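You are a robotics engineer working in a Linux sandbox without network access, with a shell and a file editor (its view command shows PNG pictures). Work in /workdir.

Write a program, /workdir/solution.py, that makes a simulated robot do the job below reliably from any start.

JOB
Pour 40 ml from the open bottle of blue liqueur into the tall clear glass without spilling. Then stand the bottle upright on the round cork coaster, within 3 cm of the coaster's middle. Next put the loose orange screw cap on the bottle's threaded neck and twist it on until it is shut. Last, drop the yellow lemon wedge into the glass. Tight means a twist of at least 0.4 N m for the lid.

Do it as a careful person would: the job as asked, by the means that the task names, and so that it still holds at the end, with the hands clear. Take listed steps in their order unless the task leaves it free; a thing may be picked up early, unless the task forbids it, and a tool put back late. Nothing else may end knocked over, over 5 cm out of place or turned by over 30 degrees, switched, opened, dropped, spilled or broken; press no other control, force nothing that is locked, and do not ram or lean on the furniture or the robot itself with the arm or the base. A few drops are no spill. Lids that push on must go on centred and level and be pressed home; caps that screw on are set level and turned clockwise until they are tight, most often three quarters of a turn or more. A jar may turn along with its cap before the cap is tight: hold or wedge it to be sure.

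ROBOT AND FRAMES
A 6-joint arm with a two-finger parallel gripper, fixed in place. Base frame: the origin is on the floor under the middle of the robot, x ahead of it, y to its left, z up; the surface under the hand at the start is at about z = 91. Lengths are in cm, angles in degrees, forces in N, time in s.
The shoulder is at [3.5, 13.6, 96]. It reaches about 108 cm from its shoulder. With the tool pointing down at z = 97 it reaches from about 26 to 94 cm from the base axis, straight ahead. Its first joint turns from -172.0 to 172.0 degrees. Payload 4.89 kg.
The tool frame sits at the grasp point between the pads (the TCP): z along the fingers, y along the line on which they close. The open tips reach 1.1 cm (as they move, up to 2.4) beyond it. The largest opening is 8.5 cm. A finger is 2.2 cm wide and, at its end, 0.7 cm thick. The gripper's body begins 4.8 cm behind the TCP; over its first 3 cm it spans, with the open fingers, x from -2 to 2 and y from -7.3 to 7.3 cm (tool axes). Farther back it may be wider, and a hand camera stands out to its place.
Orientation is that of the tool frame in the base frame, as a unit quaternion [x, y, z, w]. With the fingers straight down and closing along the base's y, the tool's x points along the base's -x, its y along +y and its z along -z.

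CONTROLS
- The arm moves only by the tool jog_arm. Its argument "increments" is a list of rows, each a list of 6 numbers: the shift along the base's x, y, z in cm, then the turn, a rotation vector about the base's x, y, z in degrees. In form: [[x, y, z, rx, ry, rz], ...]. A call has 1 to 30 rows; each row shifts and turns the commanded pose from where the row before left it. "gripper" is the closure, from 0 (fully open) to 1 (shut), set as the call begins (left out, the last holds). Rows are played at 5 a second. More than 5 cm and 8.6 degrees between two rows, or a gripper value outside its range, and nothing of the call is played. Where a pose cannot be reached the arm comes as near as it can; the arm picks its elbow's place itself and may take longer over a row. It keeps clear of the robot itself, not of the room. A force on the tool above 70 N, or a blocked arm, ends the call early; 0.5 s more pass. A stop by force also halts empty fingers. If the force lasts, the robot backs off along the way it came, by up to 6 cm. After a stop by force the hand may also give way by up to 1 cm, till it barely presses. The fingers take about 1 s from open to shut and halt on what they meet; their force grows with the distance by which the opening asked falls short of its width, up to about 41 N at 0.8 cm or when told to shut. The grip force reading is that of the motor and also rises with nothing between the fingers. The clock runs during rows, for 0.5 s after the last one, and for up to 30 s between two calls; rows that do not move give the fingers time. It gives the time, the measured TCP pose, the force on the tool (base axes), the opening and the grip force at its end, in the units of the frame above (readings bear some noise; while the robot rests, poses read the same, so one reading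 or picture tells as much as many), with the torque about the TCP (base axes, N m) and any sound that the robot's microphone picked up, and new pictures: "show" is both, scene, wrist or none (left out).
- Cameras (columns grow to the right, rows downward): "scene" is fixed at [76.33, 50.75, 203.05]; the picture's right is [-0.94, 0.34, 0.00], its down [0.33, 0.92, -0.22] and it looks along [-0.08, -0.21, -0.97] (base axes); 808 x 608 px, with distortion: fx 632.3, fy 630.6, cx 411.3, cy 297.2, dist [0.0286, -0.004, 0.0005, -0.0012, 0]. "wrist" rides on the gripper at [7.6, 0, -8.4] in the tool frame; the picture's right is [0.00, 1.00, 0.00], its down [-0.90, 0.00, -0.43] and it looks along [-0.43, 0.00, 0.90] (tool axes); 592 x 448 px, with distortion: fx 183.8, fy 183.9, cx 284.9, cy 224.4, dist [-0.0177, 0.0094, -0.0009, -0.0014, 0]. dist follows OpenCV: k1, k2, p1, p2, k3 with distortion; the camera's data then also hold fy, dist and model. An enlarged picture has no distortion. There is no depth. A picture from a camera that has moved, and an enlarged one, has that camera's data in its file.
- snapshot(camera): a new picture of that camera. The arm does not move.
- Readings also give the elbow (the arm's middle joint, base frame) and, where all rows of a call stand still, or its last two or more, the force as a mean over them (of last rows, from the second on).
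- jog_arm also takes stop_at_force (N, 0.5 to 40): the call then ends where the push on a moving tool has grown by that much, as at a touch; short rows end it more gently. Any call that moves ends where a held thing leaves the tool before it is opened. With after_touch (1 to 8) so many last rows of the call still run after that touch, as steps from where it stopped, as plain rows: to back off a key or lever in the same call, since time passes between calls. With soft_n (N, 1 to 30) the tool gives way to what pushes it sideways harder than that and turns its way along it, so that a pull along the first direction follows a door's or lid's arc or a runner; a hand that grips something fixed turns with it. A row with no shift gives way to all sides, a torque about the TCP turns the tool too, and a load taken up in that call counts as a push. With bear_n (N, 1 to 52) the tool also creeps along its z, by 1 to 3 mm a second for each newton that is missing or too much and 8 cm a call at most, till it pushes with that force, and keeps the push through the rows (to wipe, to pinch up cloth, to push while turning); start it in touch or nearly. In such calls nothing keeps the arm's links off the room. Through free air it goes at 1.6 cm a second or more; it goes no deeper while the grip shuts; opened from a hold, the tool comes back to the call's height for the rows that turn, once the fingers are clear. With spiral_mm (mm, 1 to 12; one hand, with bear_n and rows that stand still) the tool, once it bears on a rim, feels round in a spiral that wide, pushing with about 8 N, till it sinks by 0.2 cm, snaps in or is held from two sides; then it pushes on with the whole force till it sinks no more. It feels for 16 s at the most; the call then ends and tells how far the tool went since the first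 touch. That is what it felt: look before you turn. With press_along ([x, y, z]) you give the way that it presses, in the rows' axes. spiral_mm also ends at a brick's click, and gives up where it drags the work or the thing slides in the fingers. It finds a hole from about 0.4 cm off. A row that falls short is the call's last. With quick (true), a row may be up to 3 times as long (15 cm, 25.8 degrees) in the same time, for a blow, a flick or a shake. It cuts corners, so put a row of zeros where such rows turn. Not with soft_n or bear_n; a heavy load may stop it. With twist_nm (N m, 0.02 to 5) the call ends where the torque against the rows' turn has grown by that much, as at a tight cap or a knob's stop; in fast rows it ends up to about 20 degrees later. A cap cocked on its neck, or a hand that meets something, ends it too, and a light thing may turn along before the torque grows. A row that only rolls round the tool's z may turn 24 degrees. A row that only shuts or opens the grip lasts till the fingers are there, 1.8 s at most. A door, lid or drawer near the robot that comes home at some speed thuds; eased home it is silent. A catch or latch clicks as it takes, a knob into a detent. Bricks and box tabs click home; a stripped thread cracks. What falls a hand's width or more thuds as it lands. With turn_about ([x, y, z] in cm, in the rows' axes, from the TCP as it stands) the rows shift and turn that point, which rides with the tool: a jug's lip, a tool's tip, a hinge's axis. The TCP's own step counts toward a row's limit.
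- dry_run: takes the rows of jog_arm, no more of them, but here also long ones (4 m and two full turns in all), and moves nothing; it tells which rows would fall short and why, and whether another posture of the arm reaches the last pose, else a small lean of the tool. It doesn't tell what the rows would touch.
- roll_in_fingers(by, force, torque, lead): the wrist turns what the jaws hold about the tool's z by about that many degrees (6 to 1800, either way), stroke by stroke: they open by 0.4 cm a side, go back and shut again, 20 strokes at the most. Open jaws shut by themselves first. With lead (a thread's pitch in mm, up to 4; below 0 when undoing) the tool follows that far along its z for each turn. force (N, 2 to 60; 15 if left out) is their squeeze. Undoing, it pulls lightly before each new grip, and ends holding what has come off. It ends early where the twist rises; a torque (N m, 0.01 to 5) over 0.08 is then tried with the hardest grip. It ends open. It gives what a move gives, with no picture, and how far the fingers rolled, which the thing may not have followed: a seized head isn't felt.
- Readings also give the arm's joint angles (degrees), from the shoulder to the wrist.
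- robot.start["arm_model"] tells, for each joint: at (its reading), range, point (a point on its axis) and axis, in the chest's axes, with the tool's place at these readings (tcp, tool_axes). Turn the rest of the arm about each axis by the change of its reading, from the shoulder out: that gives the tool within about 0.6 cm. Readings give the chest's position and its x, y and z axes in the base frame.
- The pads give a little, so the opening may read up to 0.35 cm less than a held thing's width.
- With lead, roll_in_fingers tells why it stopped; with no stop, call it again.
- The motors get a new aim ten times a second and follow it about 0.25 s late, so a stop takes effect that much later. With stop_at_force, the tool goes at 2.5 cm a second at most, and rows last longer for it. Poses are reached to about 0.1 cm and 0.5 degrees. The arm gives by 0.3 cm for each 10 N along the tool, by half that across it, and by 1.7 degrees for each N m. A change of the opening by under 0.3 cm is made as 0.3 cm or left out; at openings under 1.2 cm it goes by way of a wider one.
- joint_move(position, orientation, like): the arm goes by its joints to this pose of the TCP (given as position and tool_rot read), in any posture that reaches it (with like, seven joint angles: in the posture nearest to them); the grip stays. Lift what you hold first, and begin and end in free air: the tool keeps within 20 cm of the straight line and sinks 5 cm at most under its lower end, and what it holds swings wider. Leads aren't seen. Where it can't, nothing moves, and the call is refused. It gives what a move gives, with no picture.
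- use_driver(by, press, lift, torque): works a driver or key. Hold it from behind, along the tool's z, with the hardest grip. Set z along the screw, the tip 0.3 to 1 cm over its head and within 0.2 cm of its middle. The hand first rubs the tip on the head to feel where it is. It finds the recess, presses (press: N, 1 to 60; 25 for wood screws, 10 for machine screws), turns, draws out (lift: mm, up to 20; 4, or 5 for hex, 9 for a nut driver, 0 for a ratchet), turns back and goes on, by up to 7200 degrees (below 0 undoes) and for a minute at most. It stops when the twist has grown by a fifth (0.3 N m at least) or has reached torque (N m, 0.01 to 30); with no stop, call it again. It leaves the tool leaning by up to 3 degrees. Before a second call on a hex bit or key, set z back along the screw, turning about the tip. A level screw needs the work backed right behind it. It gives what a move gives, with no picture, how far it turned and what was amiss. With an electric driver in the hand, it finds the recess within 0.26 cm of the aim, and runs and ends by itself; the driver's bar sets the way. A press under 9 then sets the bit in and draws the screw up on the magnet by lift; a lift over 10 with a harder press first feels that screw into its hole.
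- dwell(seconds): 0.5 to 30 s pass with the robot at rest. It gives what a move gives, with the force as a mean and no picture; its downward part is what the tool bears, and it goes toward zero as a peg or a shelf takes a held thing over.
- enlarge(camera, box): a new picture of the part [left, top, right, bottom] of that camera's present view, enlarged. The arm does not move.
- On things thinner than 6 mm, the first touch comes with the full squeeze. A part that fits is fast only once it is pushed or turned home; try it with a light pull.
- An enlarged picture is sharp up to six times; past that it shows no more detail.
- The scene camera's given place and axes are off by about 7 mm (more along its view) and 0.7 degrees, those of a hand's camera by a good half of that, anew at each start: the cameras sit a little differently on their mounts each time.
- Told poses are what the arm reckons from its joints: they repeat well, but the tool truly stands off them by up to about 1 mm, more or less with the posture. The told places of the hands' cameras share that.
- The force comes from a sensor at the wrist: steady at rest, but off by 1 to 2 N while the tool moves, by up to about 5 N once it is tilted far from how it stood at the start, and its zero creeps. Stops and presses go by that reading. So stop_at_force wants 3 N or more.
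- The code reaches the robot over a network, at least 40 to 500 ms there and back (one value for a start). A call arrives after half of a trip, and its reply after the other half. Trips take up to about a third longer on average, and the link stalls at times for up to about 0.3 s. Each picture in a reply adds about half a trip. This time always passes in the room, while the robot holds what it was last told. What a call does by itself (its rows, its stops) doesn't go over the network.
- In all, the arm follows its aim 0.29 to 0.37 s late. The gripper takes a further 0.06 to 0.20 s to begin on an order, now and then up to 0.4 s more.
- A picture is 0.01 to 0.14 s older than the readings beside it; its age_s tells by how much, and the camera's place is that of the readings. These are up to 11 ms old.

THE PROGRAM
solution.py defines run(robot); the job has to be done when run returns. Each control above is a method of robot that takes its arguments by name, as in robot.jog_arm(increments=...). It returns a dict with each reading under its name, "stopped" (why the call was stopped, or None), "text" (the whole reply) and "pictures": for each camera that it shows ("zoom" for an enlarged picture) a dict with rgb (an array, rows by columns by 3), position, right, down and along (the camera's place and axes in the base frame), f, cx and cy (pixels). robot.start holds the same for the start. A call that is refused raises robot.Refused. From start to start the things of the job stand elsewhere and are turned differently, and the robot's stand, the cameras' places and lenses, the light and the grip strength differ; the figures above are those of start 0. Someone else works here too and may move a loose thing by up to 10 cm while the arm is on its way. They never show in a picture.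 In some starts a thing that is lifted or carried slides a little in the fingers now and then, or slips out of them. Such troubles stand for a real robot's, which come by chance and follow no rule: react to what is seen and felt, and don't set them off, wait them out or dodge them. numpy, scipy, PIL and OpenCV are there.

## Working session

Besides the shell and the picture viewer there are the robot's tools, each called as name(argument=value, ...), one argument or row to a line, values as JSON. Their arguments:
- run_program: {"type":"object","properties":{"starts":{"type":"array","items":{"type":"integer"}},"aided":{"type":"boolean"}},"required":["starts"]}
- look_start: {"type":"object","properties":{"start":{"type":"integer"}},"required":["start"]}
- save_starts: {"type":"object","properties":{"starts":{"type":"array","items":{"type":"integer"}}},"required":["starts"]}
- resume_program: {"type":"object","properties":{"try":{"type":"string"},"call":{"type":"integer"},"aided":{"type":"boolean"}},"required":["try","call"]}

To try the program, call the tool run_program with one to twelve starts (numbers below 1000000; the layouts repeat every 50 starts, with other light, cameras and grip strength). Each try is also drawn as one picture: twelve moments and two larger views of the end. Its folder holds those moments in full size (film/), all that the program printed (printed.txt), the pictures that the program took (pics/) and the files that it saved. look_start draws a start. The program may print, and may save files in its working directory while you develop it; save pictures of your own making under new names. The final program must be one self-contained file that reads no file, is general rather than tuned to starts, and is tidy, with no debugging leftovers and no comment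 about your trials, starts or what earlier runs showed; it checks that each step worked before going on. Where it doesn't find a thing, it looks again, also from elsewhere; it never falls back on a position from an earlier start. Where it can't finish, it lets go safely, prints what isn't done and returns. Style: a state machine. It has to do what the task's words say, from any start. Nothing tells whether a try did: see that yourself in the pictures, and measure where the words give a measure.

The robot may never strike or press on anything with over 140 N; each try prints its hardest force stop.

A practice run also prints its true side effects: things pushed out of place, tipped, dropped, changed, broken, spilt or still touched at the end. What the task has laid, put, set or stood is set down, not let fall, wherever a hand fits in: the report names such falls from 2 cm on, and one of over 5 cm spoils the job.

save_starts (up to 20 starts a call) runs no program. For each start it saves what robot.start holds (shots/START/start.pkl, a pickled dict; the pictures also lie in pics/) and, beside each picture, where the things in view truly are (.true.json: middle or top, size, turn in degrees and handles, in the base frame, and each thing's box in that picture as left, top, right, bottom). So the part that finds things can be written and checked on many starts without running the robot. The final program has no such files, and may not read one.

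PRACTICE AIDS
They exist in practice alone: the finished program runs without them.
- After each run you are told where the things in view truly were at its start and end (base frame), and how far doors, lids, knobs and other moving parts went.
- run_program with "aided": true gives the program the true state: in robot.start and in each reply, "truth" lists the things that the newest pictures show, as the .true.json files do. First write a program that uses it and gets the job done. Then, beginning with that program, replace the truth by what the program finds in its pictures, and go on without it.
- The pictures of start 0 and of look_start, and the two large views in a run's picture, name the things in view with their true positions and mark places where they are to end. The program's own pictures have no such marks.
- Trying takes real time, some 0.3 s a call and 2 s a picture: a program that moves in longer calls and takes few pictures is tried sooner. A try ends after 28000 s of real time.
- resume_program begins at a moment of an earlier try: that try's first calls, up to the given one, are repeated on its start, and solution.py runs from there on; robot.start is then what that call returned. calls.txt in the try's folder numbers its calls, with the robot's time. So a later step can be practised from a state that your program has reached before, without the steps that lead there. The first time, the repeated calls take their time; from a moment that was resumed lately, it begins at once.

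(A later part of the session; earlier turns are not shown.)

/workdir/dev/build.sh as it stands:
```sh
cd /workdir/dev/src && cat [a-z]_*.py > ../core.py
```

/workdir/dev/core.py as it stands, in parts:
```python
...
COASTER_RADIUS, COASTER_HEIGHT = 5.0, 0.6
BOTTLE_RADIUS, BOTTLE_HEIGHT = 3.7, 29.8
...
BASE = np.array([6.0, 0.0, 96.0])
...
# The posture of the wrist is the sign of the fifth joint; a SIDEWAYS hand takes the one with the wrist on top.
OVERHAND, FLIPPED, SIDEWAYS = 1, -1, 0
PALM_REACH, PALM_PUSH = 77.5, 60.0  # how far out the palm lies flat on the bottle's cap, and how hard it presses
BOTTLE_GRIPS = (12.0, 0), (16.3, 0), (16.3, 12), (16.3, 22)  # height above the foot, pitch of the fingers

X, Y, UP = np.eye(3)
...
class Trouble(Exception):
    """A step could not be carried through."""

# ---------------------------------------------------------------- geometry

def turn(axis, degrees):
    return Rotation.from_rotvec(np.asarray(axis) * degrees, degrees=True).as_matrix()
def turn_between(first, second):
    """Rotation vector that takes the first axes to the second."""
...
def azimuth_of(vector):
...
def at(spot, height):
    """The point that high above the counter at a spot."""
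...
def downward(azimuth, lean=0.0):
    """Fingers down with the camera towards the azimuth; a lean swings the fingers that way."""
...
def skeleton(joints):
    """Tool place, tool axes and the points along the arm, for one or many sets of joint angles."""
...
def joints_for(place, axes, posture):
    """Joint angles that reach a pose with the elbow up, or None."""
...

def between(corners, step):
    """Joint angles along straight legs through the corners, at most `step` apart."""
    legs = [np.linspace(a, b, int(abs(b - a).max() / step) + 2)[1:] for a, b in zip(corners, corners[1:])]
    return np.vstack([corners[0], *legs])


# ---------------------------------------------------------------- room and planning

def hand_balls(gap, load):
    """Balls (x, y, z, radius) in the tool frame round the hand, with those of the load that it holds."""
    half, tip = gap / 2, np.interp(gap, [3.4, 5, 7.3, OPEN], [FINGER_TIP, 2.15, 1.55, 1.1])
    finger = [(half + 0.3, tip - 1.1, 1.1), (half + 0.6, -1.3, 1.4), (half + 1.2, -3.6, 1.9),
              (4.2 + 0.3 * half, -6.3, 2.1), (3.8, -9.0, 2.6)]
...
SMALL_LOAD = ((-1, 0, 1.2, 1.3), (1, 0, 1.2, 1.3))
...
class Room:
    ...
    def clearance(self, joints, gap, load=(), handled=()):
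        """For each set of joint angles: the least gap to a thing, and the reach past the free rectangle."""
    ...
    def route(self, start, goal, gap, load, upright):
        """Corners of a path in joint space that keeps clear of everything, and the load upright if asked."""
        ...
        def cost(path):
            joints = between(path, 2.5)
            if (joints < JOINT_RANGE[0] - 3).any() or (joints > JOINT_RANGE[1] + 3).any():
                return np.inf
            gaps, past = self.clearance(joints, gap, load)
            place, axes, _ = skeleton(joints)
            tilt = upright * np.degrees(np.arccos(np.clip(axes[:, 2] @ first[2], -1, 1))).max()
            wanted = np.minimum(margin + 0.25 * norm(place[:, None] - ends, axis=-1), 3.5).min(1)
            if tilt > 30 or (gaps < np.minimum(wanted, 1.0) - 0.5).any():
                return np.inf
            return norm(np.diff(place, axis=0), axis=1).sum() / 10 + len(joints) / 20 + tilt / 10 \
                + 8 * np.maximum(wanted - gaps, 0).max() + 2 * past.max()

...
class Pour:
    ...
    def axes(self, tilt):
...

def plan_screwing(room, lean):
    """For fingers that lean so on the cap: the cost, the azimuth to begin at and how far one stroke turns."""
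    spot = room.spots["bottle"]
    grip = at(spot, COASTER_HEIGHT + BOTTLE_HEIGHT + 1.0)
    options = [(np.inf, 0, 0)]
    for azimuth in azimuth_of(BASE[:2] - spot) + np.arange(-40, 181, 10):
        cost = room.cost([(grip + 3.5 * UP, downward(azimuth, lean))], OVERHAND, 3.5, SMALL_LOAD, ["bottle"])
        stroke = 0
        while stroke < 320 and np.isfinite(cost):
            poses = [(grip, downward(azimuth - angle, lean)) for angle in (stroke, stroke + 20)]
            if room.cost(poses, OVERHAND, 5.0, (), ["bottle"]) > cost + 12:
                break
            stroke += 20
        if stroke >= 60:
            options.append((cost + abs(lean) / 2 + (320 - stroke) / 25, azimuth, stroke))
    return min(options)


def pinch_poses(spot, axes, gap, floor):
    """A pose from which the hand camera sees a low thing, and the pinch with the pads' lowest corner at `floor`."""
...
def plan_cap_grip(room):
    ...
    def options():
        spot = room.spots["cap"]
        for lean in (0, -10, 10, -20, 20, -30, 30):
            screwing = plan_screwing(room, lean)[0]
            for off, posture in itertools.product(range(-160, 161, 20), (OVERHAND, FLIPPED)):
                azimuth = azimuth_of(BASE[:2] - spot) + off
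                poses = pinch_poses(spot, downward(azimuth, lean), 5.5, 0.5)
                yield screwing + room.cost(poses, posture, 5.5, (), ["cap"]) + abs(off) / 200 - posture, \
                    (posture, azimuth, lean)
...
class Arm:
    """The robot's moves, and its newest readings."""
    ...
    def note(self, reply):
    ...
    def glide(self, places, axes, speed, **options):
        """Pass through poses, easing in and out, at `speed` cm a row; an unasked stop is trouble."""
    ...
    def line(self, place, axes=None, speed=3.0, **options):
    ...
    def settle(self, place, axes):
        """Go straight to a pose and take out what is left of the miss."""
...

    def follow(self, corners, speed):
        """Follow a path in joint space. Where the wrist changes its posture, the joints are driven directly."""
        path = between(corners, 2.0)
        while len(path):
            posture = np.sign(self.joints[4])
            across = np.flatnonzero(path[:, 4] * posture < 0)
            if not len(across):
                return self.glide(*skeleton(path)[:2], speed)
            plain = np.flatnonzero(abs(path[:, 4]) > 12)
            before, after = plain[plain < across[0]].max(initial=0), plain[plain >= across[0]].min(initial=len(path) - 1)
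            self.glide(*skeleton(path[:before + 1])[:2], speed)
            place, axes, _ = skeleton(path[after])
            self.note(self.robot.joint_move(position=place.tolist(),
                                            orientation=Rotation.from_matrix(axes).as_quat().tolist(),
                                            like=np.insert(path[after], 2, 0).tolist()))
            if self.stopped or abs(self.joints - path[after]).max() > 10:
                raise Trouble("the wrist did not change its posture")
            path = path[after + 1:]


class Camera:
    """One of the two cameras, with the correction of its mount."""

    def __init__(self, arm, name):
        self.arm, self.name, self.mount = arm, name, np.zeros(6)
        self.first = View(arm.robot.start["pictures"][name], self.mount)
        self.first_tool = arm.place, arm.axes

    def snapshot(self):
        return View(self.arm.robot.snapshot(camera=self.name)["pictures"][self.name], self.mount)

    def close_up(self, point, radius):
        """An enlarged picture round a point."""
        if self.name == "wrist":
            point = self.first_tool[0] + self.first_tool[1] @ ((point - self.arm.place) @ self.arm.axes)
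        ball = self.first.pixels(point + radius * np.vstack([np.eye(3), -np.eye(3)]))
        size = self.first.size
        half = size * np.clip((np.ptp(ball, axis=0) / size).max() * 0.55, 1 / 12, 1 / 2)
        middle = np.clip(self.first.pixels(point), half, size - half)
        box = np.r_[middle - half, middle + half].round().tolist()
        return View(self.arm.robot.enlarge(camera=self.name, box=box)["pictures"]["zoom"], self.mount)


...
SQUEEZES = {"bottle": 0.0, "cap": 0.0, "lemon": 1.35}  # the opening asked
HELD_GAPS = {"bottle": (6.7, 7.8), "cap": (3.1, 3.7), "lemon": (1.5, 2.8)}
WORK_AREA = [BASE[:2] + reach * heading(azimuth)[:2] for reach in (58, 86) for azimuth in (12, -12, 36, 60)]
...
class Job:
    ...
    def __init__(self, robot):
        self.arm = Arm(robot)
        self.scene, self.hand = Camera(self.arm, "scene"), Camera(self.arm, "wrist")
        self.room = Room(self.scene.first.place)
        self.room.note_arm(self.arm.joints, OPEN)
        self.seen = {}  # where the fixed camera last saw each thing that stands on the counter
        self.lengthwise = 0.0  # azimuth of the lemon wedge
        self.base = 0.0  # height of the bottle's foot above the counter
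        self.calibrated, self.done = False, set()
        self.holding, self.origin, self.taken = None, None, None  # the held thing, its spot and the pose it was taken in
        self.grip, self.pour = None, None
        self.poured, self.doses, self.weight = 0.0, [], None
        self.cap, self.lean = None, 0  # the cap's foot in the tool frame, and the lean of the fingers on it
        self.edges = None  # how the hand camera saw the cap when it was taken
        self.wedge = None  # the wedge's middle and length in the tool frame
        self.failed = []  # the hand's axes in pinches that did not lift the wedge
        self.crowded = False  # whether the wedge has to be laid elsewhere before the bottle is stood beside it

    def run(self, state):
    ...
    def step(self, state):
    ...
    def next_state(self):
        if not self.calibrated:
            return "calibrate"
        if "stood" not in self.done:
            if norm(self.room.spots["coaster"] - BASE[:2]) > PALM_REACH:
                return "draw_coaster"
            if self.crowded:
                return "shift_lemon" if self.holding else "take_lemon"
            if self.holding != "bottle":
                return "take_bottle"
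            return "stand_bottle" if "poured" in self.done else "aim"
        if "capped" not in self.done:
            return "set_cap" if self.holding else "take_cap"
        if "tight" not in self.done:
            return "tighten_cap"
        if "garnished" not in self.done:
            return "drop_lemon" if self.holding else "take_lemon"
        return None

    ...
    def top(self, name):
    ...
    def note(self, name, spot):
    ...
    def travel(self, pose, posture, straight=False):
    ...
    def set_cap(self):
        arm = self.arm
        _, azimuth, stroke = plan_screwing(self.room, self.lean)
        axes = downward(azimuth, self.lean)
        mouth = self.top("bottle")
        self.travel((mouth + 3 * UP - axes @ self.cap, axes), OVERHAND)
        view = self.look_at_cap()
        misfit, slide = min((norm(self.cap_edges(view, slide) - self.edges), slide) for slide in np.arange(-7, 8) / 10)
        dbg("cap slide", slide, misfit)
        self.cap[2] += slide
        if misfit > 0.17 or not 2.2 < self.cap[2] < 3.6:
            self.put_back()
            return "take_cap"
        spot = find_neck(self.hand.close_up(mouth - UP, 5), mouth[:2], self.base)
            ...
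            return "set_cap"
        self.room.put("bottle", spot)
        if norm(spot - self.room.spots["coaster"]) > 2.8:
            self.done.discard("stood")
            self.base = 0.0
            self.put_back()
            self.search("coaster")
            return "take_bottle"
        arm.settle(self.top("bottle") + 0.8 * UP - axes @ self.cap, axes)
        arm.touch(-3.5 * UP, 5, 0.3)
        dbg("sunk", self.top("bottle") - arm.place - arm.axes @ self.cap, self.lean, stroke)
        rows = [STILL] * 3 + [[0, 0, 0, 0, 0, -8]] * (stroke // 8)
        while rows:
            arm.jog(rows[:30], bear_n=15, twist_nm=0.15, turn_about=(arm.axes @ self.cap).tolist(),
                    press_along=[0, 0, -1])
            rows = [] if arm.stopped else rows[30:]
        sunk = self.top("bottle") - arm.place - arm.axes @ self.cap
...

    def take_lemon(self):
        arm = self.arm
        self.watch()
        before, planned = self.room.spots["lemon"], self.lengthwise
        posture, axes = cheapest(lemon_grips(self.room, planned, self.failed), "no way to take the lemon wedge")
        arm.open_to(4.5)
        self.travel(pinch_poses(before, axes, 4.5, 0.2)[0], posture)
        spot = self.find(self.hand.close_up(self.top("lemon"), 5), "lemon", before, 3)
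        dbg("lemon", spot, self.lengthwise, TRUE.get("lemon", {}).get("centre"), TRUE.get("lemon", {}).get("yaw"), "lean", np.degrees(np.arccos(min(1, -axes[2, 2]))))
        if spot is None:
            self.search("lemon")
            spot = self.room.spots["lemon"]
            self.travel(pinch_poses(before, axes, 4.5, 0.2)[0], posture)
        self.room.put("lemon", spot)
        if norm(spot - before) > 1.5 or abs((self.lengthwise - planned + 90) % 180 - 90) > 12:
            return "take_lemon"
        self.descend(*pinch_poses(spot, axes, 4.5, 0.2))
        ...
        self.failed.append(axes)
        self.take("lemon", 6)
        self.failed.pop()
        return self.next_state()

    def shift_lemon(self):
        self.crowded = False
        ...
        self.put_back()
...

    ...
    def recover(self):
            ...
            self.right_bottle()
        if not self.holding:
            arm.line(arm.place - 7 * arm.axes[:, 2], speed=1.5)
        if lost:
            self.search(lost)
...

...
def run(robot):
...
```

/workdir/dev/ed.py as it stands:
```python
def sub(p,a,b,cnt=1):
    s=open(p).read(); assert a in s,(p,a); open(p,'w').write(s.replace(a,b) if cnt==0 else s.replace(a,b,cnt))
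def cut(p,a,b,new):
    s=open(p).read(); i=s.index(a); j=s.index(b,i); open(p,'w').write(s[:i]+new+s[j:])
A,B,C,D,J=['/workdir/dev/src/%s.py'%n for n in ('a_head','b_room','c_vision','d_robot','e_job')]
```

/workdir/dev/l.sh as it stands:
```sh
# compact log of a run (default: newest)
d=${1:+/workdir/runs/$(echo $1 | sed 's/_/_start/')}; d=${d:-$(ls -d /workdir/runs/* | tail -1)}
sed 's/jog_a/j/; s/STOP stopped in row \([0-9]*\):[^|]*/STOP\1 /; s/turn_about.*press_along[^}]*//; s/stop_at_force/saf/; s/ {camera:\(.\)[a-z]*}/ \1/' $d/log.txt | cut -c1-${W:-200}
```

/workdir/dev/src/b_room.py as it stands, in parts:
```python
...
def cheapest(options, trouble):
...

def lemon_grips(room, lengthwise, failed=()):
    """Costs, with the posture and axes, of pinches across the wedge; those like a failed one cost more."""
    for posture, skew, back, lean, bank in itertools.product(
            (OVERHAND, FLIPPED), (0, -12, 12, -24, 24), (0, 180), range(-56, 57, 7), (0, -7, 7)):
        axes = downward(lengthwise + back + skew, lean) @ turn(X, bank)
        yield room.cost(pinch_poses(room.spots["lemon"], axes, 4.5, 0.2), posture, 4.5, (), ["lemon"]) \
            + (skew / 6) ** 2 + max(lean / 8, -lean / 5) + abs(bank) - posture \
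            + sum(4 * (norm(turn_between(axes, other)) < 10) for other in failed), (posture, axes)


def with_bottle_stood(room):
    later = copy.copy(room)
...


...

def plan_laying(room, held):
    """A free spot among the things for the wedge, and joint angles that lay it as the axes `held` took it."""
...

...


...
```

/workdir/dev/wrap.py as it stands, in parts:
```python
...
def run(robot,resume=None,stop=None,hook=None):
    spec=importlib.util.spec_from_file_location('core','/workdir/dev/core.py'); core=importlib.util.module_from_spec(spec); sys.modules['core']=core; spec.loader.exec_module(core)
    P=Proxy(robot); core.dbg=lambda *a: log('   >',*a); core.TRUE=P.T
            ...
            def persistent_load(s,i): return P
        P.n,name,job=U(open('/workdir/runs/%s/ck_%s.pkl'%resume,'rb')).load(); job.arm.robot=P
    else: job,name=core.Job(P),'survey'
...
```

```bash
cd /workdir/dev; cat > ck.py <<'E'
import sys,pickle,importlib.util,numpy as np
np.set_printoptions(precision=1,suppress=True,linewidth=200)
spec=importlib.util.spec_from_file_location('core','/workdir/dev/core.py'); core=importlib.util.module_from_spec(spec); sys.modules['core']=core; spec.loader.exec_module(core)
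core.dbg=lambda *a:None; core.TRUE={}
def load(run,n):
    class U(pickle.Unpickler):
        def persistent_load(s,i): return None
    return U(open('/workdir/runs/%s/ck_%s.pkl'%(run.replace('_','_start'),n),'rb')).load()[2]
E
cat > t14.py <<'E'
from ck import *
from core import *
j=load('046_112',89)
print(j.arm.joints,j.room.spots,j.lean)
_,az,st=plan_screwing(j.room,j.lean); axes=downward(az,j.lean)
goal=joints_for(j.top('bottle')+3*UP-axes@j.cap,axes,OVERHAND)
c=j.room.route(j.arm.joints,goal,3.4,SMALL_LOAD,False); print(np.array(c))
p=between(c,2.0); m=abs(p[:,4])<16; print(np.c_[p[m],skeleton(p[m])[0]])
print(load('046_112',92).arm.joints)
E
python t14.py; grep -h -c "joint" /workdir/runs/04[0-6]*/log.txt | tr '\n' ' '; grep -l "REFUSED joint" /workdir/runs/*/log.txt
```

```text
[  -5.    54.7   30.8  258.4  -82.7 -135.5] {'glass': array([93.4, 13.6]), 'coaster': array([53.1, 15.4]), 'lemon': array([88. , 26.4]), 'lime': array([97.7,  6.3]), 'bottle': array([53.2, 15.3])} 10
[[  -5.    54.7   30.8  258.4  -82.7 -135.5]
 [  -5.    54.7   22.   249.6  -82.7 -135.5]
 [  -5.    32.2   61.3  102.4   94.5 -153.7]
 [   4.7   -4.1   77.3   82.2   94.5 -153.7]
 [   4.7   -4.1   77.3   82.2   94.5 -153.7]]
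[[  -5.    46.1   37.   193.4  -15.  -142.4   69.2   31.4  137.4]
 [  -5.    45.8   37.5  191.7  -13.  -142.6   70.1   31.5  137.9]
 [  -5.    45.6   37.9  190.1  -11.  -142.9   71.    31.6  138.4]
 [  -5.    45.3   38.3  188.4   -9.  -143.1   72.    31.7  138.9]
 [  -5.    45.1   38.8  186.8   -7.1 -143.3   73.    31.7  139.3]
 [  -5.    44.8   39.2  185.1   -5.1 -143.5   74.    31.7  139.6]
 [  -5.    44.6   39.7  183.5   -3.1 -143.7   75.    31.7  139.9]
 [  -5.    44.3   40.1  181.8   -1.1 -143.9   76.    31.6  140.1]
 [  -5.    44.1   40.6  180.2    0.9 -144.1   77.    31.5  140.2]
 [  -5.    43.8   41.   178.5    2.9 -144.3   78.1   31.4  140.3]
 [  -5.    43.6   41.4  176.8    4.9 -144.5   79.1   31.3  140.3]
 [  -5.    43.3   41.9  175.2    6.9 -144.7   80.1   31.1  140.2]
 [  -5.    43.1   42.3  173.5    8.9 -144.9   81.1   30.9  140.1]
 [  -5.    42.8   42.8  171.9   10.9 -145.1   82.1   30.6  139.9]
 [  -5.    42.6   43.2  170.2   12.9 -145.3   83.1   30.4  139.6]
 [  -5.    42.3   43.6  168.6   14.8 -145.5   84.1   30.1  139.3]]
[  -5.    45.9   37.3  191.8  -13.1 -142.6]
0 2 1 2 2 2 2 2 2 2 2 1 2 1 2 2 2 2 2 2 2 2 2 2 0 2 2 2 13 2 3 13 2 /workdir/runs/046_start112/log.txt
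```

```bash
cd /workdir; cp solution.py dev/wrapper.py; cat > solution.py <<'E'
import sys; sys.path.insert(0,'/workdir/dev')
import numpy as np
from scipy.spatial.transform import Rotation
import core
def run(robot):
    a=np.array([-5,45.9,37.3,191.8,-13.1,-142.6]); b=np.array([-5,32.2,61.3,102.4,94.5,-153.7])
    for s in (0.24,0.28,0.33,0.4,0.5,0.7,1.0):
        q=a+s*(b-a); p,ax,_=core.skeleton(q)
        d=robot.dry_run(increments=[[*(p-robot.start['position']),*core.turn_between(Rotation.from_quat(robot.start['tool_rot']).as_matrix(),ax)]])
        print(s,q.round(),d['text'][:300])
        try:
            r=robot.joint_move(position=p.tolist(),orientation=Rotation.from_matrix(ax).as_quat().tolist(),like=np.insert(q,2,0).tolist())
            print('OK',r['joint angles']); break
        except robot.Refused as e: print(e)
E
```

```text
(no output)
```

resume_program(
  try="046_start112",
  call=90,
)

```text
start 112: the program ran to its end; ended at 178 s after 14 calls; force stops 0; side effects: spare blue/cap is still touched; picture: runs/047_start112/film.png
truly, at the start (base frame, cm): blue curacao bottle middle [77.8, 60.6, 105.9], turned 157.0 degrees; tall glass middle [93.7, 13.7, 98.5], turned 163.0 degrees; coaster middle [53.2, 15.4, 91.3], turned 70.0 degrees; lemon wedge middle [88.4, 26.4, 91.9], turned -153.0 degrees
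truly, at the end (base frame, cm): blue curacao bottle middle [53.3, 15.3, 106.5], turned 95.0 degrees; tall glass middle [93.7, 13.7, 98.5], turned 163.0 degrees; coaster middle [53.2, 15.4, 91.3], turned 70.0 degrees; lemon wedge middle [88.4, 26.4, 91.9], turned -153.0 degrees; lid middle [69.8, 33.3, 137.8], turned -173.0 degrees
truly, parts that move: top bar sink unit drawer slides from 0 (shut) to 475 (open) mm: 0 at the start, 0 to 0 on the way, 0 at the end; second bar sink unit drawer slides from 0 (shut) to 475 (open) mm: 0 at the start, 0 to 0 on the way, 0 at the end
0.24 [  -5.   43.   43.  170.   13. -145.] would fall short: row 1 (row 1: joint 3 at its end (1 is at the shoulder); short by 6.6 cm and 17.0 degrees; another posture of the arm reaches the last pose)
it found no way there; nothing moved
0.28 [  -5.   42.   44.  167.   17. -146.] would fall short: row 1 (row 1: joint 3 at its end (1 is at the shoulder); short by 8.1 cm and 21.0 degrees; another posture of the arm reaches the last pose)
it found no way there; nothing moved
0.33 [  -5.   41.   45.  162.   22. -146.] would fall short: row 1 (row 1: joint 3 at its end (1 is at the shoulder); short by 11.8 cm and 31.0 degrees; another posture of the arm reaches the last pose)
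it found no way there; nothing moved
0.4 [  -5.   40.   47.  156.   30. -147.] would fall short: row 1 (row 1: joint 3 at its end (1 is at the shoulder); short by 15.0 cm and 39.0 degrees; another posture of the arm reaches the last pose)
it found no way there; nothing moved
0.5 [  -5.   39.   49.  147.   41. -148.] would fall short: row 1 (row 1: joint 3 at its end (1 is at the shoulder); short by 20.0 cm and 54.0 degrees; another posture of the arm reaches the last pose)
it found no way there; nothing moved
0.7 [  -5.   36.   54.  129.   62. -150.] would fall short: row 1 (row 1: joint 3 at its end (1 is at the shoulder); short by 28.0 cm and 80.0 degrees; another posture of the arm reaches the last pose)
it found no way there; nothing moved
1.0 [  -5.   32.   61.  102.   94. -154.] would fall short: row 1 (row 1: joint 3 at its end (1 is at the shoulder); short by 37.1 cm and 113.0 degrees; another posture of the arm reaches the last pose)
it found no way there; nothing moved
```

```bash
cd /workdir; cp dev/wrapper.py solution.py; grep -H " joint t" runs/0[2-4]*/log.txt | sed 's/runs.//; s/.log.txt: */ /; s/F\[.*\] g/g/' | cut -c1-110 | awk '{print $1,$5,$6}' | tr '\n' ';' | cut -c1-5000
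```

```text
030_start0 p[55.49,52.05,134.52] g8.51;030_start2 p[41.83,57.07,134.57] g8.5;030_start3 p[32.18,49.28,133.08] g8.51;031_start1 p[33.64,51.9,133.65] g8.53;031_start1 p[48.96,34.6,117.11] g5.52;031_start2 p[41.72,57.12,134.59] g8.5;031_start2 p[39.18,35.31,117.46] g5.53;031_start3 p[32.13,49.17,133.03] g8.51;031_start3 p[45.7,40.17,138.46] g5.47;034_start4 p[37.92,51.13,143.53] g8.53;037_start4 p[35.59,51.36,146.69] g8.53;037_start4 p[49.04,42.55,115.5] g5.51;039_start7 p[56.6,35.02,143.47] g8.52;039_start7 p[51.79,35.19,117.83] g5.53;039_start8 p[49.24,33.66,136.5] g8.53;041_start18 p[31.44,53.87,137.49] g8.53;041_start18 p[44.68,38.64,126.4] g7.16;041_start31 p[45.72,49.46,134.45] g8.53;041_start8 p[61.74,22.57,107.53] g7.31;041_start8 p[44.09,39.21,121.53] g5.51;041_start9 p[34.38,56.35,153.68] g8.51;041_start9 p[52.31,37.0,117.78] g5.53;042_start107 p[53.08,46.56,146.21] g4.17;042_start107 p[51.95,35.24,117.4] g5.54;042_start117 p[38.32,58.77,136.04] g8.51;042_start117 p[49.7,45.36,118.26] g5.53;042_start122 p[34.23,57.16,138.04] g4.2;042_start122 p[53.6,36.05,118.2] g5.52;042_start128 p[27.84,55.69,135.8] g8.53;042_start128 p[54.32,42.18,117.97] g5.48;042_start131 p[47.58,45.8,121.02] g4.13;042_start131 p[54.1,27.63,108.82] g7.1;042_start148 p[29.38,60.25,127.65] g8.53;042_start148 p[51.0,41.33,117.8] g5.52;043_start107 p[56.8,41.33,145.37] g4.21;043_start128 p[30.7,56.31,136.54] g8.53;043_start128 p[54.48,42.44,120.1] g5.51;043_start131 p[51.96,33.45,120.1] g4.17;044_start107 p[53.51,42.59,144.64] g8.5;044_start107 p[52.01,35.34,117.4] g5.54;044_start122 p[26.39,51.61,158.9] g8.52;044_start122 p[47.24,36.79,116.41] g5.52;044_start131 p[62.06,33.06,120.35] g8.5;044_start131 p[54.09,27.58,109.06] g7.1;045_start100 p[48.39,58.02,136.45] g8.5;045_start100 p[51.43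,35.55,121.8] g5.54;045_start101 p[43.47,46.26,135.59] g8.51;045_start101 p[42.87,34.82,116.74] g5.52;045_start102 p[45.32,54.87,136.31] g8.53;045_start102 p[39.68,35.27,120.82] g5.51;045_start103 p[29.14,50.49,127.25] g8.53;045_start103 p[46.14,45.35,139.25] g5.52;045_start105 p[25.71,54.99,150.51] g8.53;045_start105 p[27.65,47.24,124.37] g5.51;045_start106 p[32.35,48.16,133.23] g8.51;045_start106 p[41.98,43.98,131.93] g5.51;045_start110 p[39.66,47.69,152.66] g8.52;045_start110 p[44.76,41.21,118.68] g5.52;046_start100 p[49.43,54.18,135.02] g8.5;046_start100 p[49.81,36.42,117.52] g5.54;046_start102 p[45.32,54.73,136.3] g8.53;046_start102 p[39.76,35.34,121.03] g5.51;046_start111 p[40.94,45.59,133.59] g8.52;046_start111 p[38.13,50.93,134.0] g5.52;046_start112 p[45.29,59.49,136.88] g8.51;046_start113 p[49.06,37.13,108.05] g7.17;046_start113 p[47.15,39.67,117.73] g5.5;046_start114 p[35.26,57.28,121.78] g8.53;046_start114 p[34.94,42.55,143.69] g5.51;046_start114 p[42.34,66.37,131.73] g1.83;046_start115 p[25.8,53.78,137.54] g8.51;046_start115 p[42.24,36.24,146.96] g5.52;046_start122 p[26.61,51.46,158.82] g8.52;046_start122 p[47.25,36.7,116.26] g5.52;
```

```bash
cd /workdir/dev; python vv.py 1 600 046_112:92; ls ../runs/046_start112/film | head -20
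```

```text
00_0s.png
01_27s.png
02_45s.png
03_62s.png
04_85s.png
05_109s.png
06_135s.png
07_163s.png
08_184s.png
09_195s.png
10_210s.png
11_232s.png
```

View /workdir/dev/m.jpg

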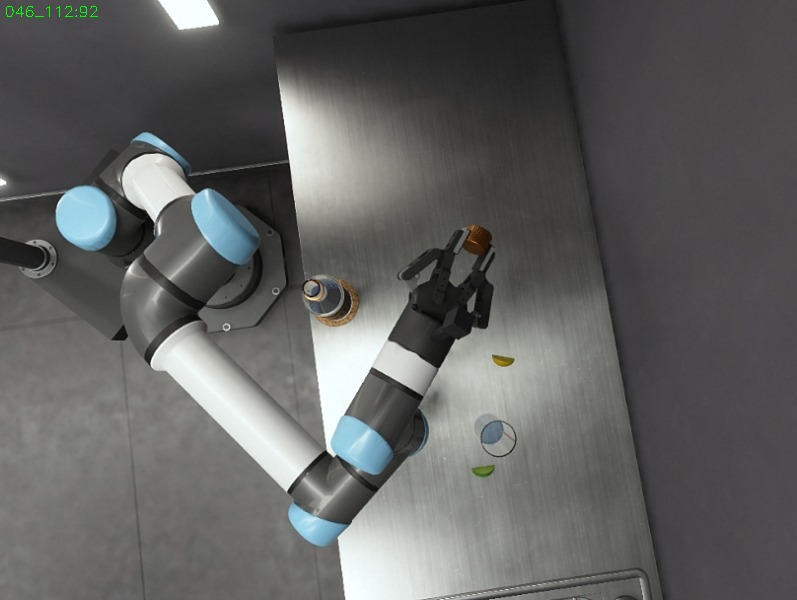

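```bash
cd /workdir; cat > solution.py <<'E'
import sys; sys.path.insert(0,'/workdir/dev')
import numpy as np
from scipy.spatial.transform import Rotation
import core
def run(robot):
    arm=core.Arm(robot)
    def jm(q,tag):
        q=np.array(q,float); p,ax,_=core.skeleton(q)
        try:
            r=robot.joint_move(position=p.tolist(),orientation=Rotation.from_matrix(ax).as_quat().tolist(),like=np.insert(q,2,0).tolist())
            arm.note(r); print(tag,'OK',r['joint angles']); return True
        except robot.Refused as e: print(tag,e)
    def gl(q): arm.glide(*core.skeleton(core.between([arm.joints,np.array(q,float)],2))[:2],3.2); print('at',arm.joints)
    jm([-5,44,37.3,191.8,-20,-142.6],'same')
    for q in ([-5,40,37.3,170,-20,-142.6],[-5,40,37.3,170,-20,-60],[20,20,60,140,-20,-60]):
        gl(q); 
        jm(np.array(q)+[2,0,0,0,0,0],'same')
        if jm(np.array(q)*[1,1,1,1,-1,1],'flip'): break
E
```

```text
(no output)
```

resume_program(
  try="046_start112",
  call=90,
)

```text
start 112: the program ran to its end; ended at 181 s after 4 calls; force stops 0; side effects: spare blue/cap is still touched; picture: runs/048_start112/film.png
truly, at the start (base frame, cm): blue curacao bottle middle [77.8, 60.6, 105.9], turned 157.0 degrees; tall glass middle [93.7, 13.7, 98.5], turned 163.0 degrees; coaster middle [53.2, 15.4, 91.3], turned 70.0 degrees; lemon wedge middle [88.4, 26.4, 91.9], turned -153.0 degrees
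truly, at the end (base frame, cm): blue curacao bottle middle [53.3, 15.3, 106.5], turned 95.0 degrees; tall glass middle [93.7, 13.7, 98.5], turned 163.0 degrees; coaster middle [53.2, 15.4, 91.3], turned 70.0 degrees; lid middle [83.0, 31.3, 147.5], turned 157.0 degrees
same OK [-5.0, 43.6, 0.0, 38.1, 191.6, -19.9, -143.1]
at [  -5.    40.    37.5  169.8  -20.1 -143. ]
same OK [-3.0, 40.0, 0.0, 37.4, 169.8, -20.1, -142.9]
flip OK [-5.0, 40.1, 0.0, 37.0, 169.9, 19.7, -142.7]
```

```bash
cd /workdir; python - <<'E'
s=open('solution.py').read()
i=s.index("    jm([-5,44")
s=s[:i]+'''    jm([-5,45.9,37.3,170,-13,-142.6],'pitch only')
    gl([-5,45.9,37.3,191.8,-13,-142.6])
    jm([-5,45.9,37.3,181,13,-142.6],'flip 181') or jm([-5,45.9,37.3,191.8,13,-142.6],'flip 191')
    gl(np.r_[-5,45.9,37.3,191.8,arm.joints[4],-142.6])
    jm([-5,45.9,37.3,170,-arm.joints[4],-142.6],'flip 170')
    gl(np.r_[-5,45.9,37.3,178,arm.joints[4],-142.6])
    jm([-5,45.9,37.3,156,-arm.joints[4],-142.6],'flip 178-156')
'''
open('solution.py','w').write(s)
E
```

```text
(no output)
```

resume_program(
  try="046_start112",
  call=90,
)

```text
start 112: the program ran to its end; ended at 184 s after 7 calls; force stops 0; side effects: spare blue/cap is still touched; picture: runs/049_start112/film.png
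truly, at the start (base frame, cm): blue curacao bottle middle [77.8, 60.6, 105.9], turned 157.0 degrees; tall glass middle [93.7, 13.7, 98.5], turned 163.0 degrees; coaster middle [53.2, 15.4, 91.3], turned 70.0 degrees; lemon wedge middle [88.4, 26.4, 91.9], turned -153.0 degrees
truly, at the end (base frame, cm): blue curacao bottle middle [53.3, 15.3, 106.5], turned 95.0 degrees; tall glass middle [93.7, 13.7, 98.5], turned 163.0 degrees; coaster middle [53.2, 15.4, 91.3], turned 70.0 degrees; lid middle [83.4, 32.1, 140.7], turned 164.0 degrees
pitch only OK [-5.0, 45.6, 0.0, 37.8, 169.7, -12.9, -143.0]
at [  -5.    46.5   36.   192.2  -13.2 -141.4]
flip 181 OK [-5.0, 46.0, 0.0, 37.1, 181.2, 13.1, -142.5]
at [  -5.    46.    37.1  191.4   12.8 -142.6]
flip 170 it found no way there; nothing moved
at [  -5.    45.6   37.7  178.7   13.3 -142.4]
flip 178-156 it found no way there; nothing moved
```

```bash
cd /workdir; cp dev/wrapper.py solution.py; cd dev; python - <<'E'
from ed import *
sub(A,"OVERHAND, FLIPPED, SIDEWAYS = 1, -1, 0\n","OVERHAND, FLIPPED, SIDEWAYS = 1, -1, 0\nIN_LINE = 13.0  # this near to zero, the fifth joint is only driven across, with the other joints at rest\n")
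cut(A,"def between(corners, step):","\n\n# ------" if False else "    return np.vstack([corners[0], *legs])",'''def between(corners, step):
    """Joint angles along straight legs through the corners, at most `step` apart."""
    legs = [np.linspace(a, b, int(abs(b - a).max() / step) + 2)[1:] for a, b in zip(corners, corners[1:])]
''')
sub(A,"    return np.vstack([corners[0], *legs])\n",'''    return np.vstack([corners[0], *legs])


def joint_path(corners, step):
    """The way that the arm takes through the corners: it changes the wrist's posture in one step."""
    path = between(corners, step)
    path[1:-1, 4] = np.copysign(np.maximum(abs(path[1:-1, 4]), IN_LINE), path[1:-1, 4])
    return path
''')
sub(B,'''            joints = between(path, 2.5)
''','''            joints = joint_path(path, 2.5)
            if np.ptp(np.sign(joints[:, 4])):
                joints = between(joints, 2.6)
''')
cut(D,"    def follow(self","\n\nclass Camera",'''    def drive(self, joints):
        place, axes, _ = skeleton(joints)
        self.note(self.robot.joint_move(position=place.tolist(), like=np.insert(joints, 2, 0).tolist(),
                                        orientation=Rotation.from_matrix(axes).as_quat().tolist()))
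        if self.stopped or abs(self.joints - joints).max() > 10:
            raise Trouble("the wrist did not change its posture")

    def follow(self, corners, speed):
        """Follow a path in joint space. Where the wrist changes its posture, the joints are driven directly."""
        path = joint_path(corners, 2.0)
        for leg in np.split(path, np.flatnonzero(np.diff(np.sign(path[:, 4]))) + 1):
            if leg[0, 4] * self.joints[4] < 0:
                self.drive(leg[0])
            self.glide(*skeleton(leg)[:2], speed)
''')
cut(B,"def plan_screwing(","        stroke = 0",'''def cap_pose(spot, cap, axes, above):
    """The hand with the foot of the cap, given in the tool frame, so far above the standing bottle's mouth."""
    return at(spot, COASTER_HEIGHT + BOTTLE_HEIGHT + above) - axes @ cap, axes


def plan_screwing(room, lean, cap):
    """For fingers that lean so on the cap: the cost, the azimuth to begin at and how far one stroke turns."""
    spot = room.spots["bottle"]
    options = [(np.inf, 0, 0)]
    for azimuth in azimuth_of(BASE[:2] - spot) + np.arange(-40, 181, 10):
        cost = room.cost([cap_pose(spot, cap, downward(azimuth, lean), HOVER)], OVERHAND, 3.5, SMALL_LOAD, ["bottle"])
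''')
sub(B,"poses = [(grip, downward(azimuth - angle, lean)) for angle in (stroke, stroke + 20)]","poses = [cap_pose(spot, cap, downward(azimuth - angle, lean), -1.5) for angle in (stroke, stroke + 20)]")
sub(B,"            screwing = plan_screwing(room, lean)[0]\n","""            place, axes = pinch_poses(spot, downward(0, lean), 5.5, 0.5)[1]
            screwing = plan_screwing(room, lean, (at(spot, -0.5) - place) @ axes)[0]
""")
sub(A,"BOTTLE_GRIPS =","HOVER = 2.6  # the held cap's height above the mouth while the hand camera looks at the two\nBOTTLE_GRIPS =")
sub(J,"        _, azimuth, stroke = plan_screwing(self.room, self.lean)\n","        _, azimuth, stroke = plan_screwing(self.room, self.lean, self.cap)\n")
sub(J,"self.travel((mouth + 3 * UP - axes @ self.cap, axes), OVERHAND)","self.travel(cap_pose(mouth, self.cap, axes, HOVER), OVERHAND)")
sub(J,'arm.settle(self.top("bottle") + 0.8 * UP - axes @ self.cap, axes)','arm.settle(*cap_pose(spot, self.cap, axes, 0.8))')
sub(J,"""        if not self.holding:
            arm.line(arm.place - 7 * arm.axes[:, 2], speed=1.5)
""","""        if not self.holding and self.room.clearance(arm.joints, arm.gap)[0] < 1.5:
            arm.line(arm.place - 7 * arm.axes[:, 2], speed=1.5)
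""")
E
sh build.sh; cat > t15.py <<'E'
from ck import *
from core import *
import time
j=load('046_115',128); rng=np.random.default_rng(0)
def grips(room,lw,skews,gap):
    best=np.inf
    for posture,skew,back,lean,bank in itertools.product((1,-1),skews,(0,180),range(-56,57,14),(0,)):
        axes=downward(lw+back+skew,lean)@turn(X,bank)
        best=min(best,room.cost(pinch_poses(room.spots['lemon'],axes,gap,0.2),posture,gap,(),['lemon']))
        if np.isfinite(best): return True
    return False
print([grips(j.room,j.lengthwise,s,g) for s,g in(((0,-12,12,-24,24),4.5),((-36,36),5.5),((-48,48),5.5),((-60,60),6.0))])
res=[]
g,b=j.room.spots['glass'],j.room.spots['bottle']
while len(res)<300:
    p=g+rng.uniform(-18,18,2)
    if norm(p-g)<4.5 or norm(p-b)<6.3: continue
    j.room.spots['lemon']=p; lw=rng.uniform(0,180)
    res.append([grips(j.room,lw,s,gp) for s,gp in(((0,-12,12,-24,24),4.5),((-36,36),5.5),((-48,48),5.5),((-60,60),6.0))])
print(np.maximum.accumulate(np.array(res),1).mean(0)*100)
E
time python t15.py
```

```text
[False, False, False, False]
[82.7 87.3 92.7 95.3]
real	0m11.258s
user	0m11.271s
sys	0m0.087s
```

```bash
cd /workdir/dev; cat > t15.py <<'E'
from ck import *
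from core import *
j=load('046_115',128); rng=np.random.default_rng(0)
def grips(room,lw,skews,gap):
    for posture,skew,back,lean,bank in itertools.product((1,-1),skews,(0,180),range(-63,64,7),(0,)):
        axes=downward(lw+back+skew,lean)@turn(X,bank)
        if np.isfinite(room.cost(pinch_poses(room.spots['lemon'],axes,gap,0.2),posture,gap,(),['lemon'])): return True
    return False
S=(((0,-12,12,-24,24),4.5),((-45,45),6.0),((-68,68),6.5),((90,),6.5))
print([grips(j.room,j.lengthwise,s,g) for s,g in S])
res=[]
g,b=j.room.spots['glass'],j.room.spots['bottle']
while len(res)<300:
    p=g+rng.uniform(-18,18,2)
    if norm(p-g)<4.5 or norm(p-b)<6.3: continue
    j.room.spots['lemon']=p; lw=rng.uniform(0,180)
    res.append([grips(j.room,lw,s,gp) for s,gp in S])
print(np.maximum.accumulate(np.array(res),1).mean(0)*100)
E
time python t15.py; python vv.py 2 400 046_115:127,117
```

```text
[False, False, True, False]
[84.3 94.  97.  97.3]
real	0m21.759s
user	0m21.678s
sys	0m0.071s
```

View /workdir/dev/m.jpg

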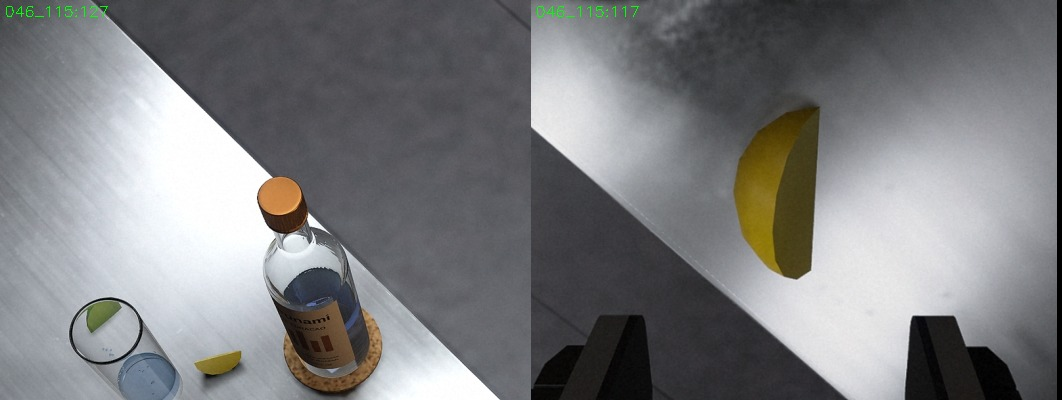

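```bash
cd /workdir/dev; python - <<'E'
from ed import *
cut(B,"def lemon_grips(","def with_bottle_stood",'''def lemon_grips(room, lengthwise, failed=()):
    """Costs, with the posture, axes and opening, of pinches on the wedge; those like a failed one cost more."""
    for posture, skew, back, lean, bank in itertools.product(
            (OVERHAND, FLIPPED), (0, -12, 12, -24, 24, -45, 45, -68, 68), (0, 180), range(-56, 57, 7), (0, -7, 7)):
        axes, gap = downward(lengthwise + back + skew, lean) @ turn(X, bank), ACROSS if abs(skew) < 30 else ASKEW
        yield room.cost(pinch_poses(room.spots["lemon"], axes, gap, 0.2), posture, gap, (), ["lemon"]) \\
            + (skew / 6) ** 2 + max(lean / 8, -lean / 5) + abs(bank) - posture \\
            + sum(4 * (norm(turn_between(axes, other)) < 10) for other in failed), (posture, axes, gap)


''')
sub(A,"HOVER =","ACROSS, ASKEW = 4.5, 6.3  # openings round the wedge: across it, or askew where there is no room for that\nHOVER =")
s=open(B).read(); i=s.index("def plan_laying"); s=s[:i]+s[i:].replace("4.5","ACROSS"); open(B,'w').write(s)
sub(J,'"lemon": (1.5, 2.8)','"lemon": (1.5, 5.0)')
sub(J,"posture, axes = cheapest(lemon_grips","posture, axes, gap = cheapest(lemon_grips")
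s=open(J).read(); i=s.index("    def take_lemon"); k=s.index("    def shift_lemon"); s=s[:i]+s[i:k].replace("4.5","gap")+s[k:]; open(J,'w').write(s)
sub(J,"        self.failed.pop()\n","        self.failed.pop()\n        self.crowded |= gap == ASKEW\n")
sub(J,'''            return "drop_lemon" if self.holding else "take_lemon"
''','''            return "take_lemon" if not self.holding else "shift_lemon" if self.crowded else "drop_lemon"
''')
sub(J,"# whether the wedge has to be laid elsewhere before the bottle is stood beside it","# whether the wedge has to be laid elsewhere, where the hand has room round it")
E
sh build.sh; cd ..; cat > solution.py <<'E'
import sys; sys.path.insert(0,'/workdir/dev')
import wrap
def run(robot): wrap.run(robot,resume=('046_start115',128))
E
```

```text
(no output)
```

resume_program(
  try="046_start115",
  call=128,
  aided=true,
)

```text
start 115: the program ran to its end; ended at 333 s after 30 calls; force stops 0; side effects: none; picture: runs/050_start115/film.png
truly, at the start (base frame, cm): blue curacao bottle middle [29.8, 59.6, 105.9], turned -96.0 degrees; tall glass middle [72.2, 22.9, 98.5], turned -123.0 degrees; coaster middle [54.4, 18.0, 91.3], turned -25.0 degrees; lemon wedge middle [63.9, 1.4, 91.9], turned 92.0 degrees
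truly, at the end (base frame, cm): blue curacao bottle middle [54.2, 18.1, 106.5], turned 159.0 degrees; tall glass middle [72.2, 22.9, 98.5], turned -123.0 degrees; coaster middle [54.4, 18.0, 91.3], turned -31.0 degrees; lid middle [54.2, 18.1, 120.5], turned -165.0 degrees
truly, parts that move: top bar sink unit drawer slides from 0 (shut) to 475 (open) mm: 0 at the start, 0 to 0 on the way, 0 at the end; second bar sink unit drawer slides from 0 (shut) to 475 (open) mm: 0 at the start, 0 to 0 on the way, 0 at the end
shift_lemon: the arm was held up
Done, with 39 ml in the glass.
```

```bash
cd /workdir; cp dev/wrapper.py solution.py; W=200 sh dev/l.sh 050_115 | cut -c1-190
```

```text
STATE take_lemon call 128
  #129 snaps s 
  #130 j3 {gripper:0.26} t271.8 p[57.43,1.33,131.01] F[1.43,0.55,-1.1] T[-0.07,0.18,-0.02] g6.28 
  #131 j12 t275.1 p[65.47,17.6,99.09] F[0.4,0.6,-0.7] T[0.03,0.05,-0.04] g6.28  |lime 78.5,14.5,91.9 y-135 t0
  #132 enlar w 
   > lemon [65.61 20.2 ] -157.75018798517075 [65.6, 20.4, 91.7] 21.0 lean 34.999999999999986
  #133 j4 t276.9 p[65.43,17.33,99.14] F[0.6,0.7,-0.4] T[-0.01,0.08,-0.03] g6.33 
  #134 j9 {saf:8} t280.2 p[65.47,19.34,93.81] F[0.8,0.6,-0.5] T[0.01,0.1,-0.01] g6.28 
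  #135 j3 {gripper:0.84} t282.2 p[65.47,19.32,93.84] F[0.62,0.76,-0.05] T[-0.01,0.09,-0.02] g4.07 
  #136 j9 t284.8 p[65.5,19.39,99.83] F[0.2,0.6,-1.0] T[0.04,0.02,-0.07] g4.07  |lemon 65.6,20.5,97.7 y22 t120
   > HELD lemon [-0.31  0.    2.38] tilt 120 call 136
STATE shift_lemon call 136
  #137 j14 t288.5 p[67.4,9.02,97.68] F[0.9,0.7,-1.2] T[-0.02,0.11,-0.01] g1.4 STOP9 |lemon 63.9,12.1,91.5 y47 t120
   > SLID lemon [-3.44 -4.67  5.12] tilt 120 call 137
   > TROUBLE the arm was held up
STATE recover call 137
  #138 dwell {seconds:0.5} t289.6 p[67.4,9.04,97.68] F[0.96,1.07,-1.18] T[-0.05,0.14,-0.02] g1.4 
  #139 j3 {gripper:0.35} t292.0 p[67.4,9.04,97.68] F[0.95,1.13,-1.14] T[-0.09,0.14,-0.03] g5.45 
   > search lemon
  #140 j12 t295.4 p[57.88,2.85,131.03] F[1.2,0.5,-1.0] T[-0.01,0.15,0.0] g5.45 
  #141 enlar s 
   > found lemon [63.71 12.51] [63.9, 12.1, 91.5]
  #142 snaps s 
STATE take_lemon call 142
  #143 snaps s 
  #144 j3 {gripper:0.47} t298.4 p[57.89,2.84,131.03] F[1.32,0.36,-0.92] T[0.02,0.17,0.03] g4.55 
  #145 j12 t301.7 p[61.34,9.64,98.34] F[1.9,1.3,-2.4] T[0.1,0.09,0.02] g4.55 
  #146 enlar w 
   > lemon [63.49 12.26] 46.02588820780146 [63.9, 12.1, 91.5] 47.0 lean 49.000000000000014
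  #147 j4 t303.5 p[61.17,9.37,98.33] F[1.7,1.6,-1.7] T[0.02,0.13,-0.04] g4.55 
  #148 j9 {saf:8} t306.7 p[62.76,11.38,93.67] F[1.5,1.2,-1.6] T[0.04,0.12,-0.03] g4.55 
  #149 j3 {gripper:0.84} t308.7 p[62.76,11.38,93.67] F[1.64,1.09,-1.52] T[0.05,0.12,-0.04] g1.77 
  #150 j9 t311.3 p[62.76,11.38,99.62] F[2.1,1.5,-2.3] T[0.06,0.13,0.0] g1.77  |lemon 63.8,12.3,97.4 y47 t120
   > HELD lemon [-0.77  0.21  2.49] tilt 120 call 150
STATE drop_lemon call 150
  #151 j27 t318.1 p[66.66,13.93,130.32] F[1.4,1.0,-1.6] T[0.04,0.13,0.01] g1.77  |lemon 68.1,14.8,128.4 y90 t81
  #152 j27 t324.3 p[71.8,21.88,115.14] F[0.4,0.6,-0.6] T[-0.01,0.07,-0.03] g1.77  |lemon 72.3,23.8,113.5 y-127 t93
  #153 j7 t326.5 p[71.83,21.78,110.12] F[0.6,0.7,-0.6] T[-0.03,0.09,-0.01] g1.77  |lemon 72.3,23.7,108.4 y-125 t93
  #154 enlar s 
   > glass [72.33 23.24] [72.2, 22.9, 98.5]
  #155 j3 {gripper:0.5} t328.7 p[71.83,21.77,110.13] F[0.79,0.88,-0.58] T[-0.06,0.13,0.0] g4.28 heard: thud  |lemon 70.8,22.5,93.5 y68 t99
   > SLID lemon [ 7.96  1.29 14.6 ] tilt 99 call 155
  #156 j5 t330.5 p[71.81,21.86,115.13] F[0.7,0.6,-1.0] T[0.01,0.09,-0.02] g4.28 
  #157 j8 t333.1 p[56.82,22.54,131.0] F[0.5,0.6,-0.8] T[0.01,0.08,-0.03] g4.28 
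  #158 enlar s 
   > yellow 0.19270921
```

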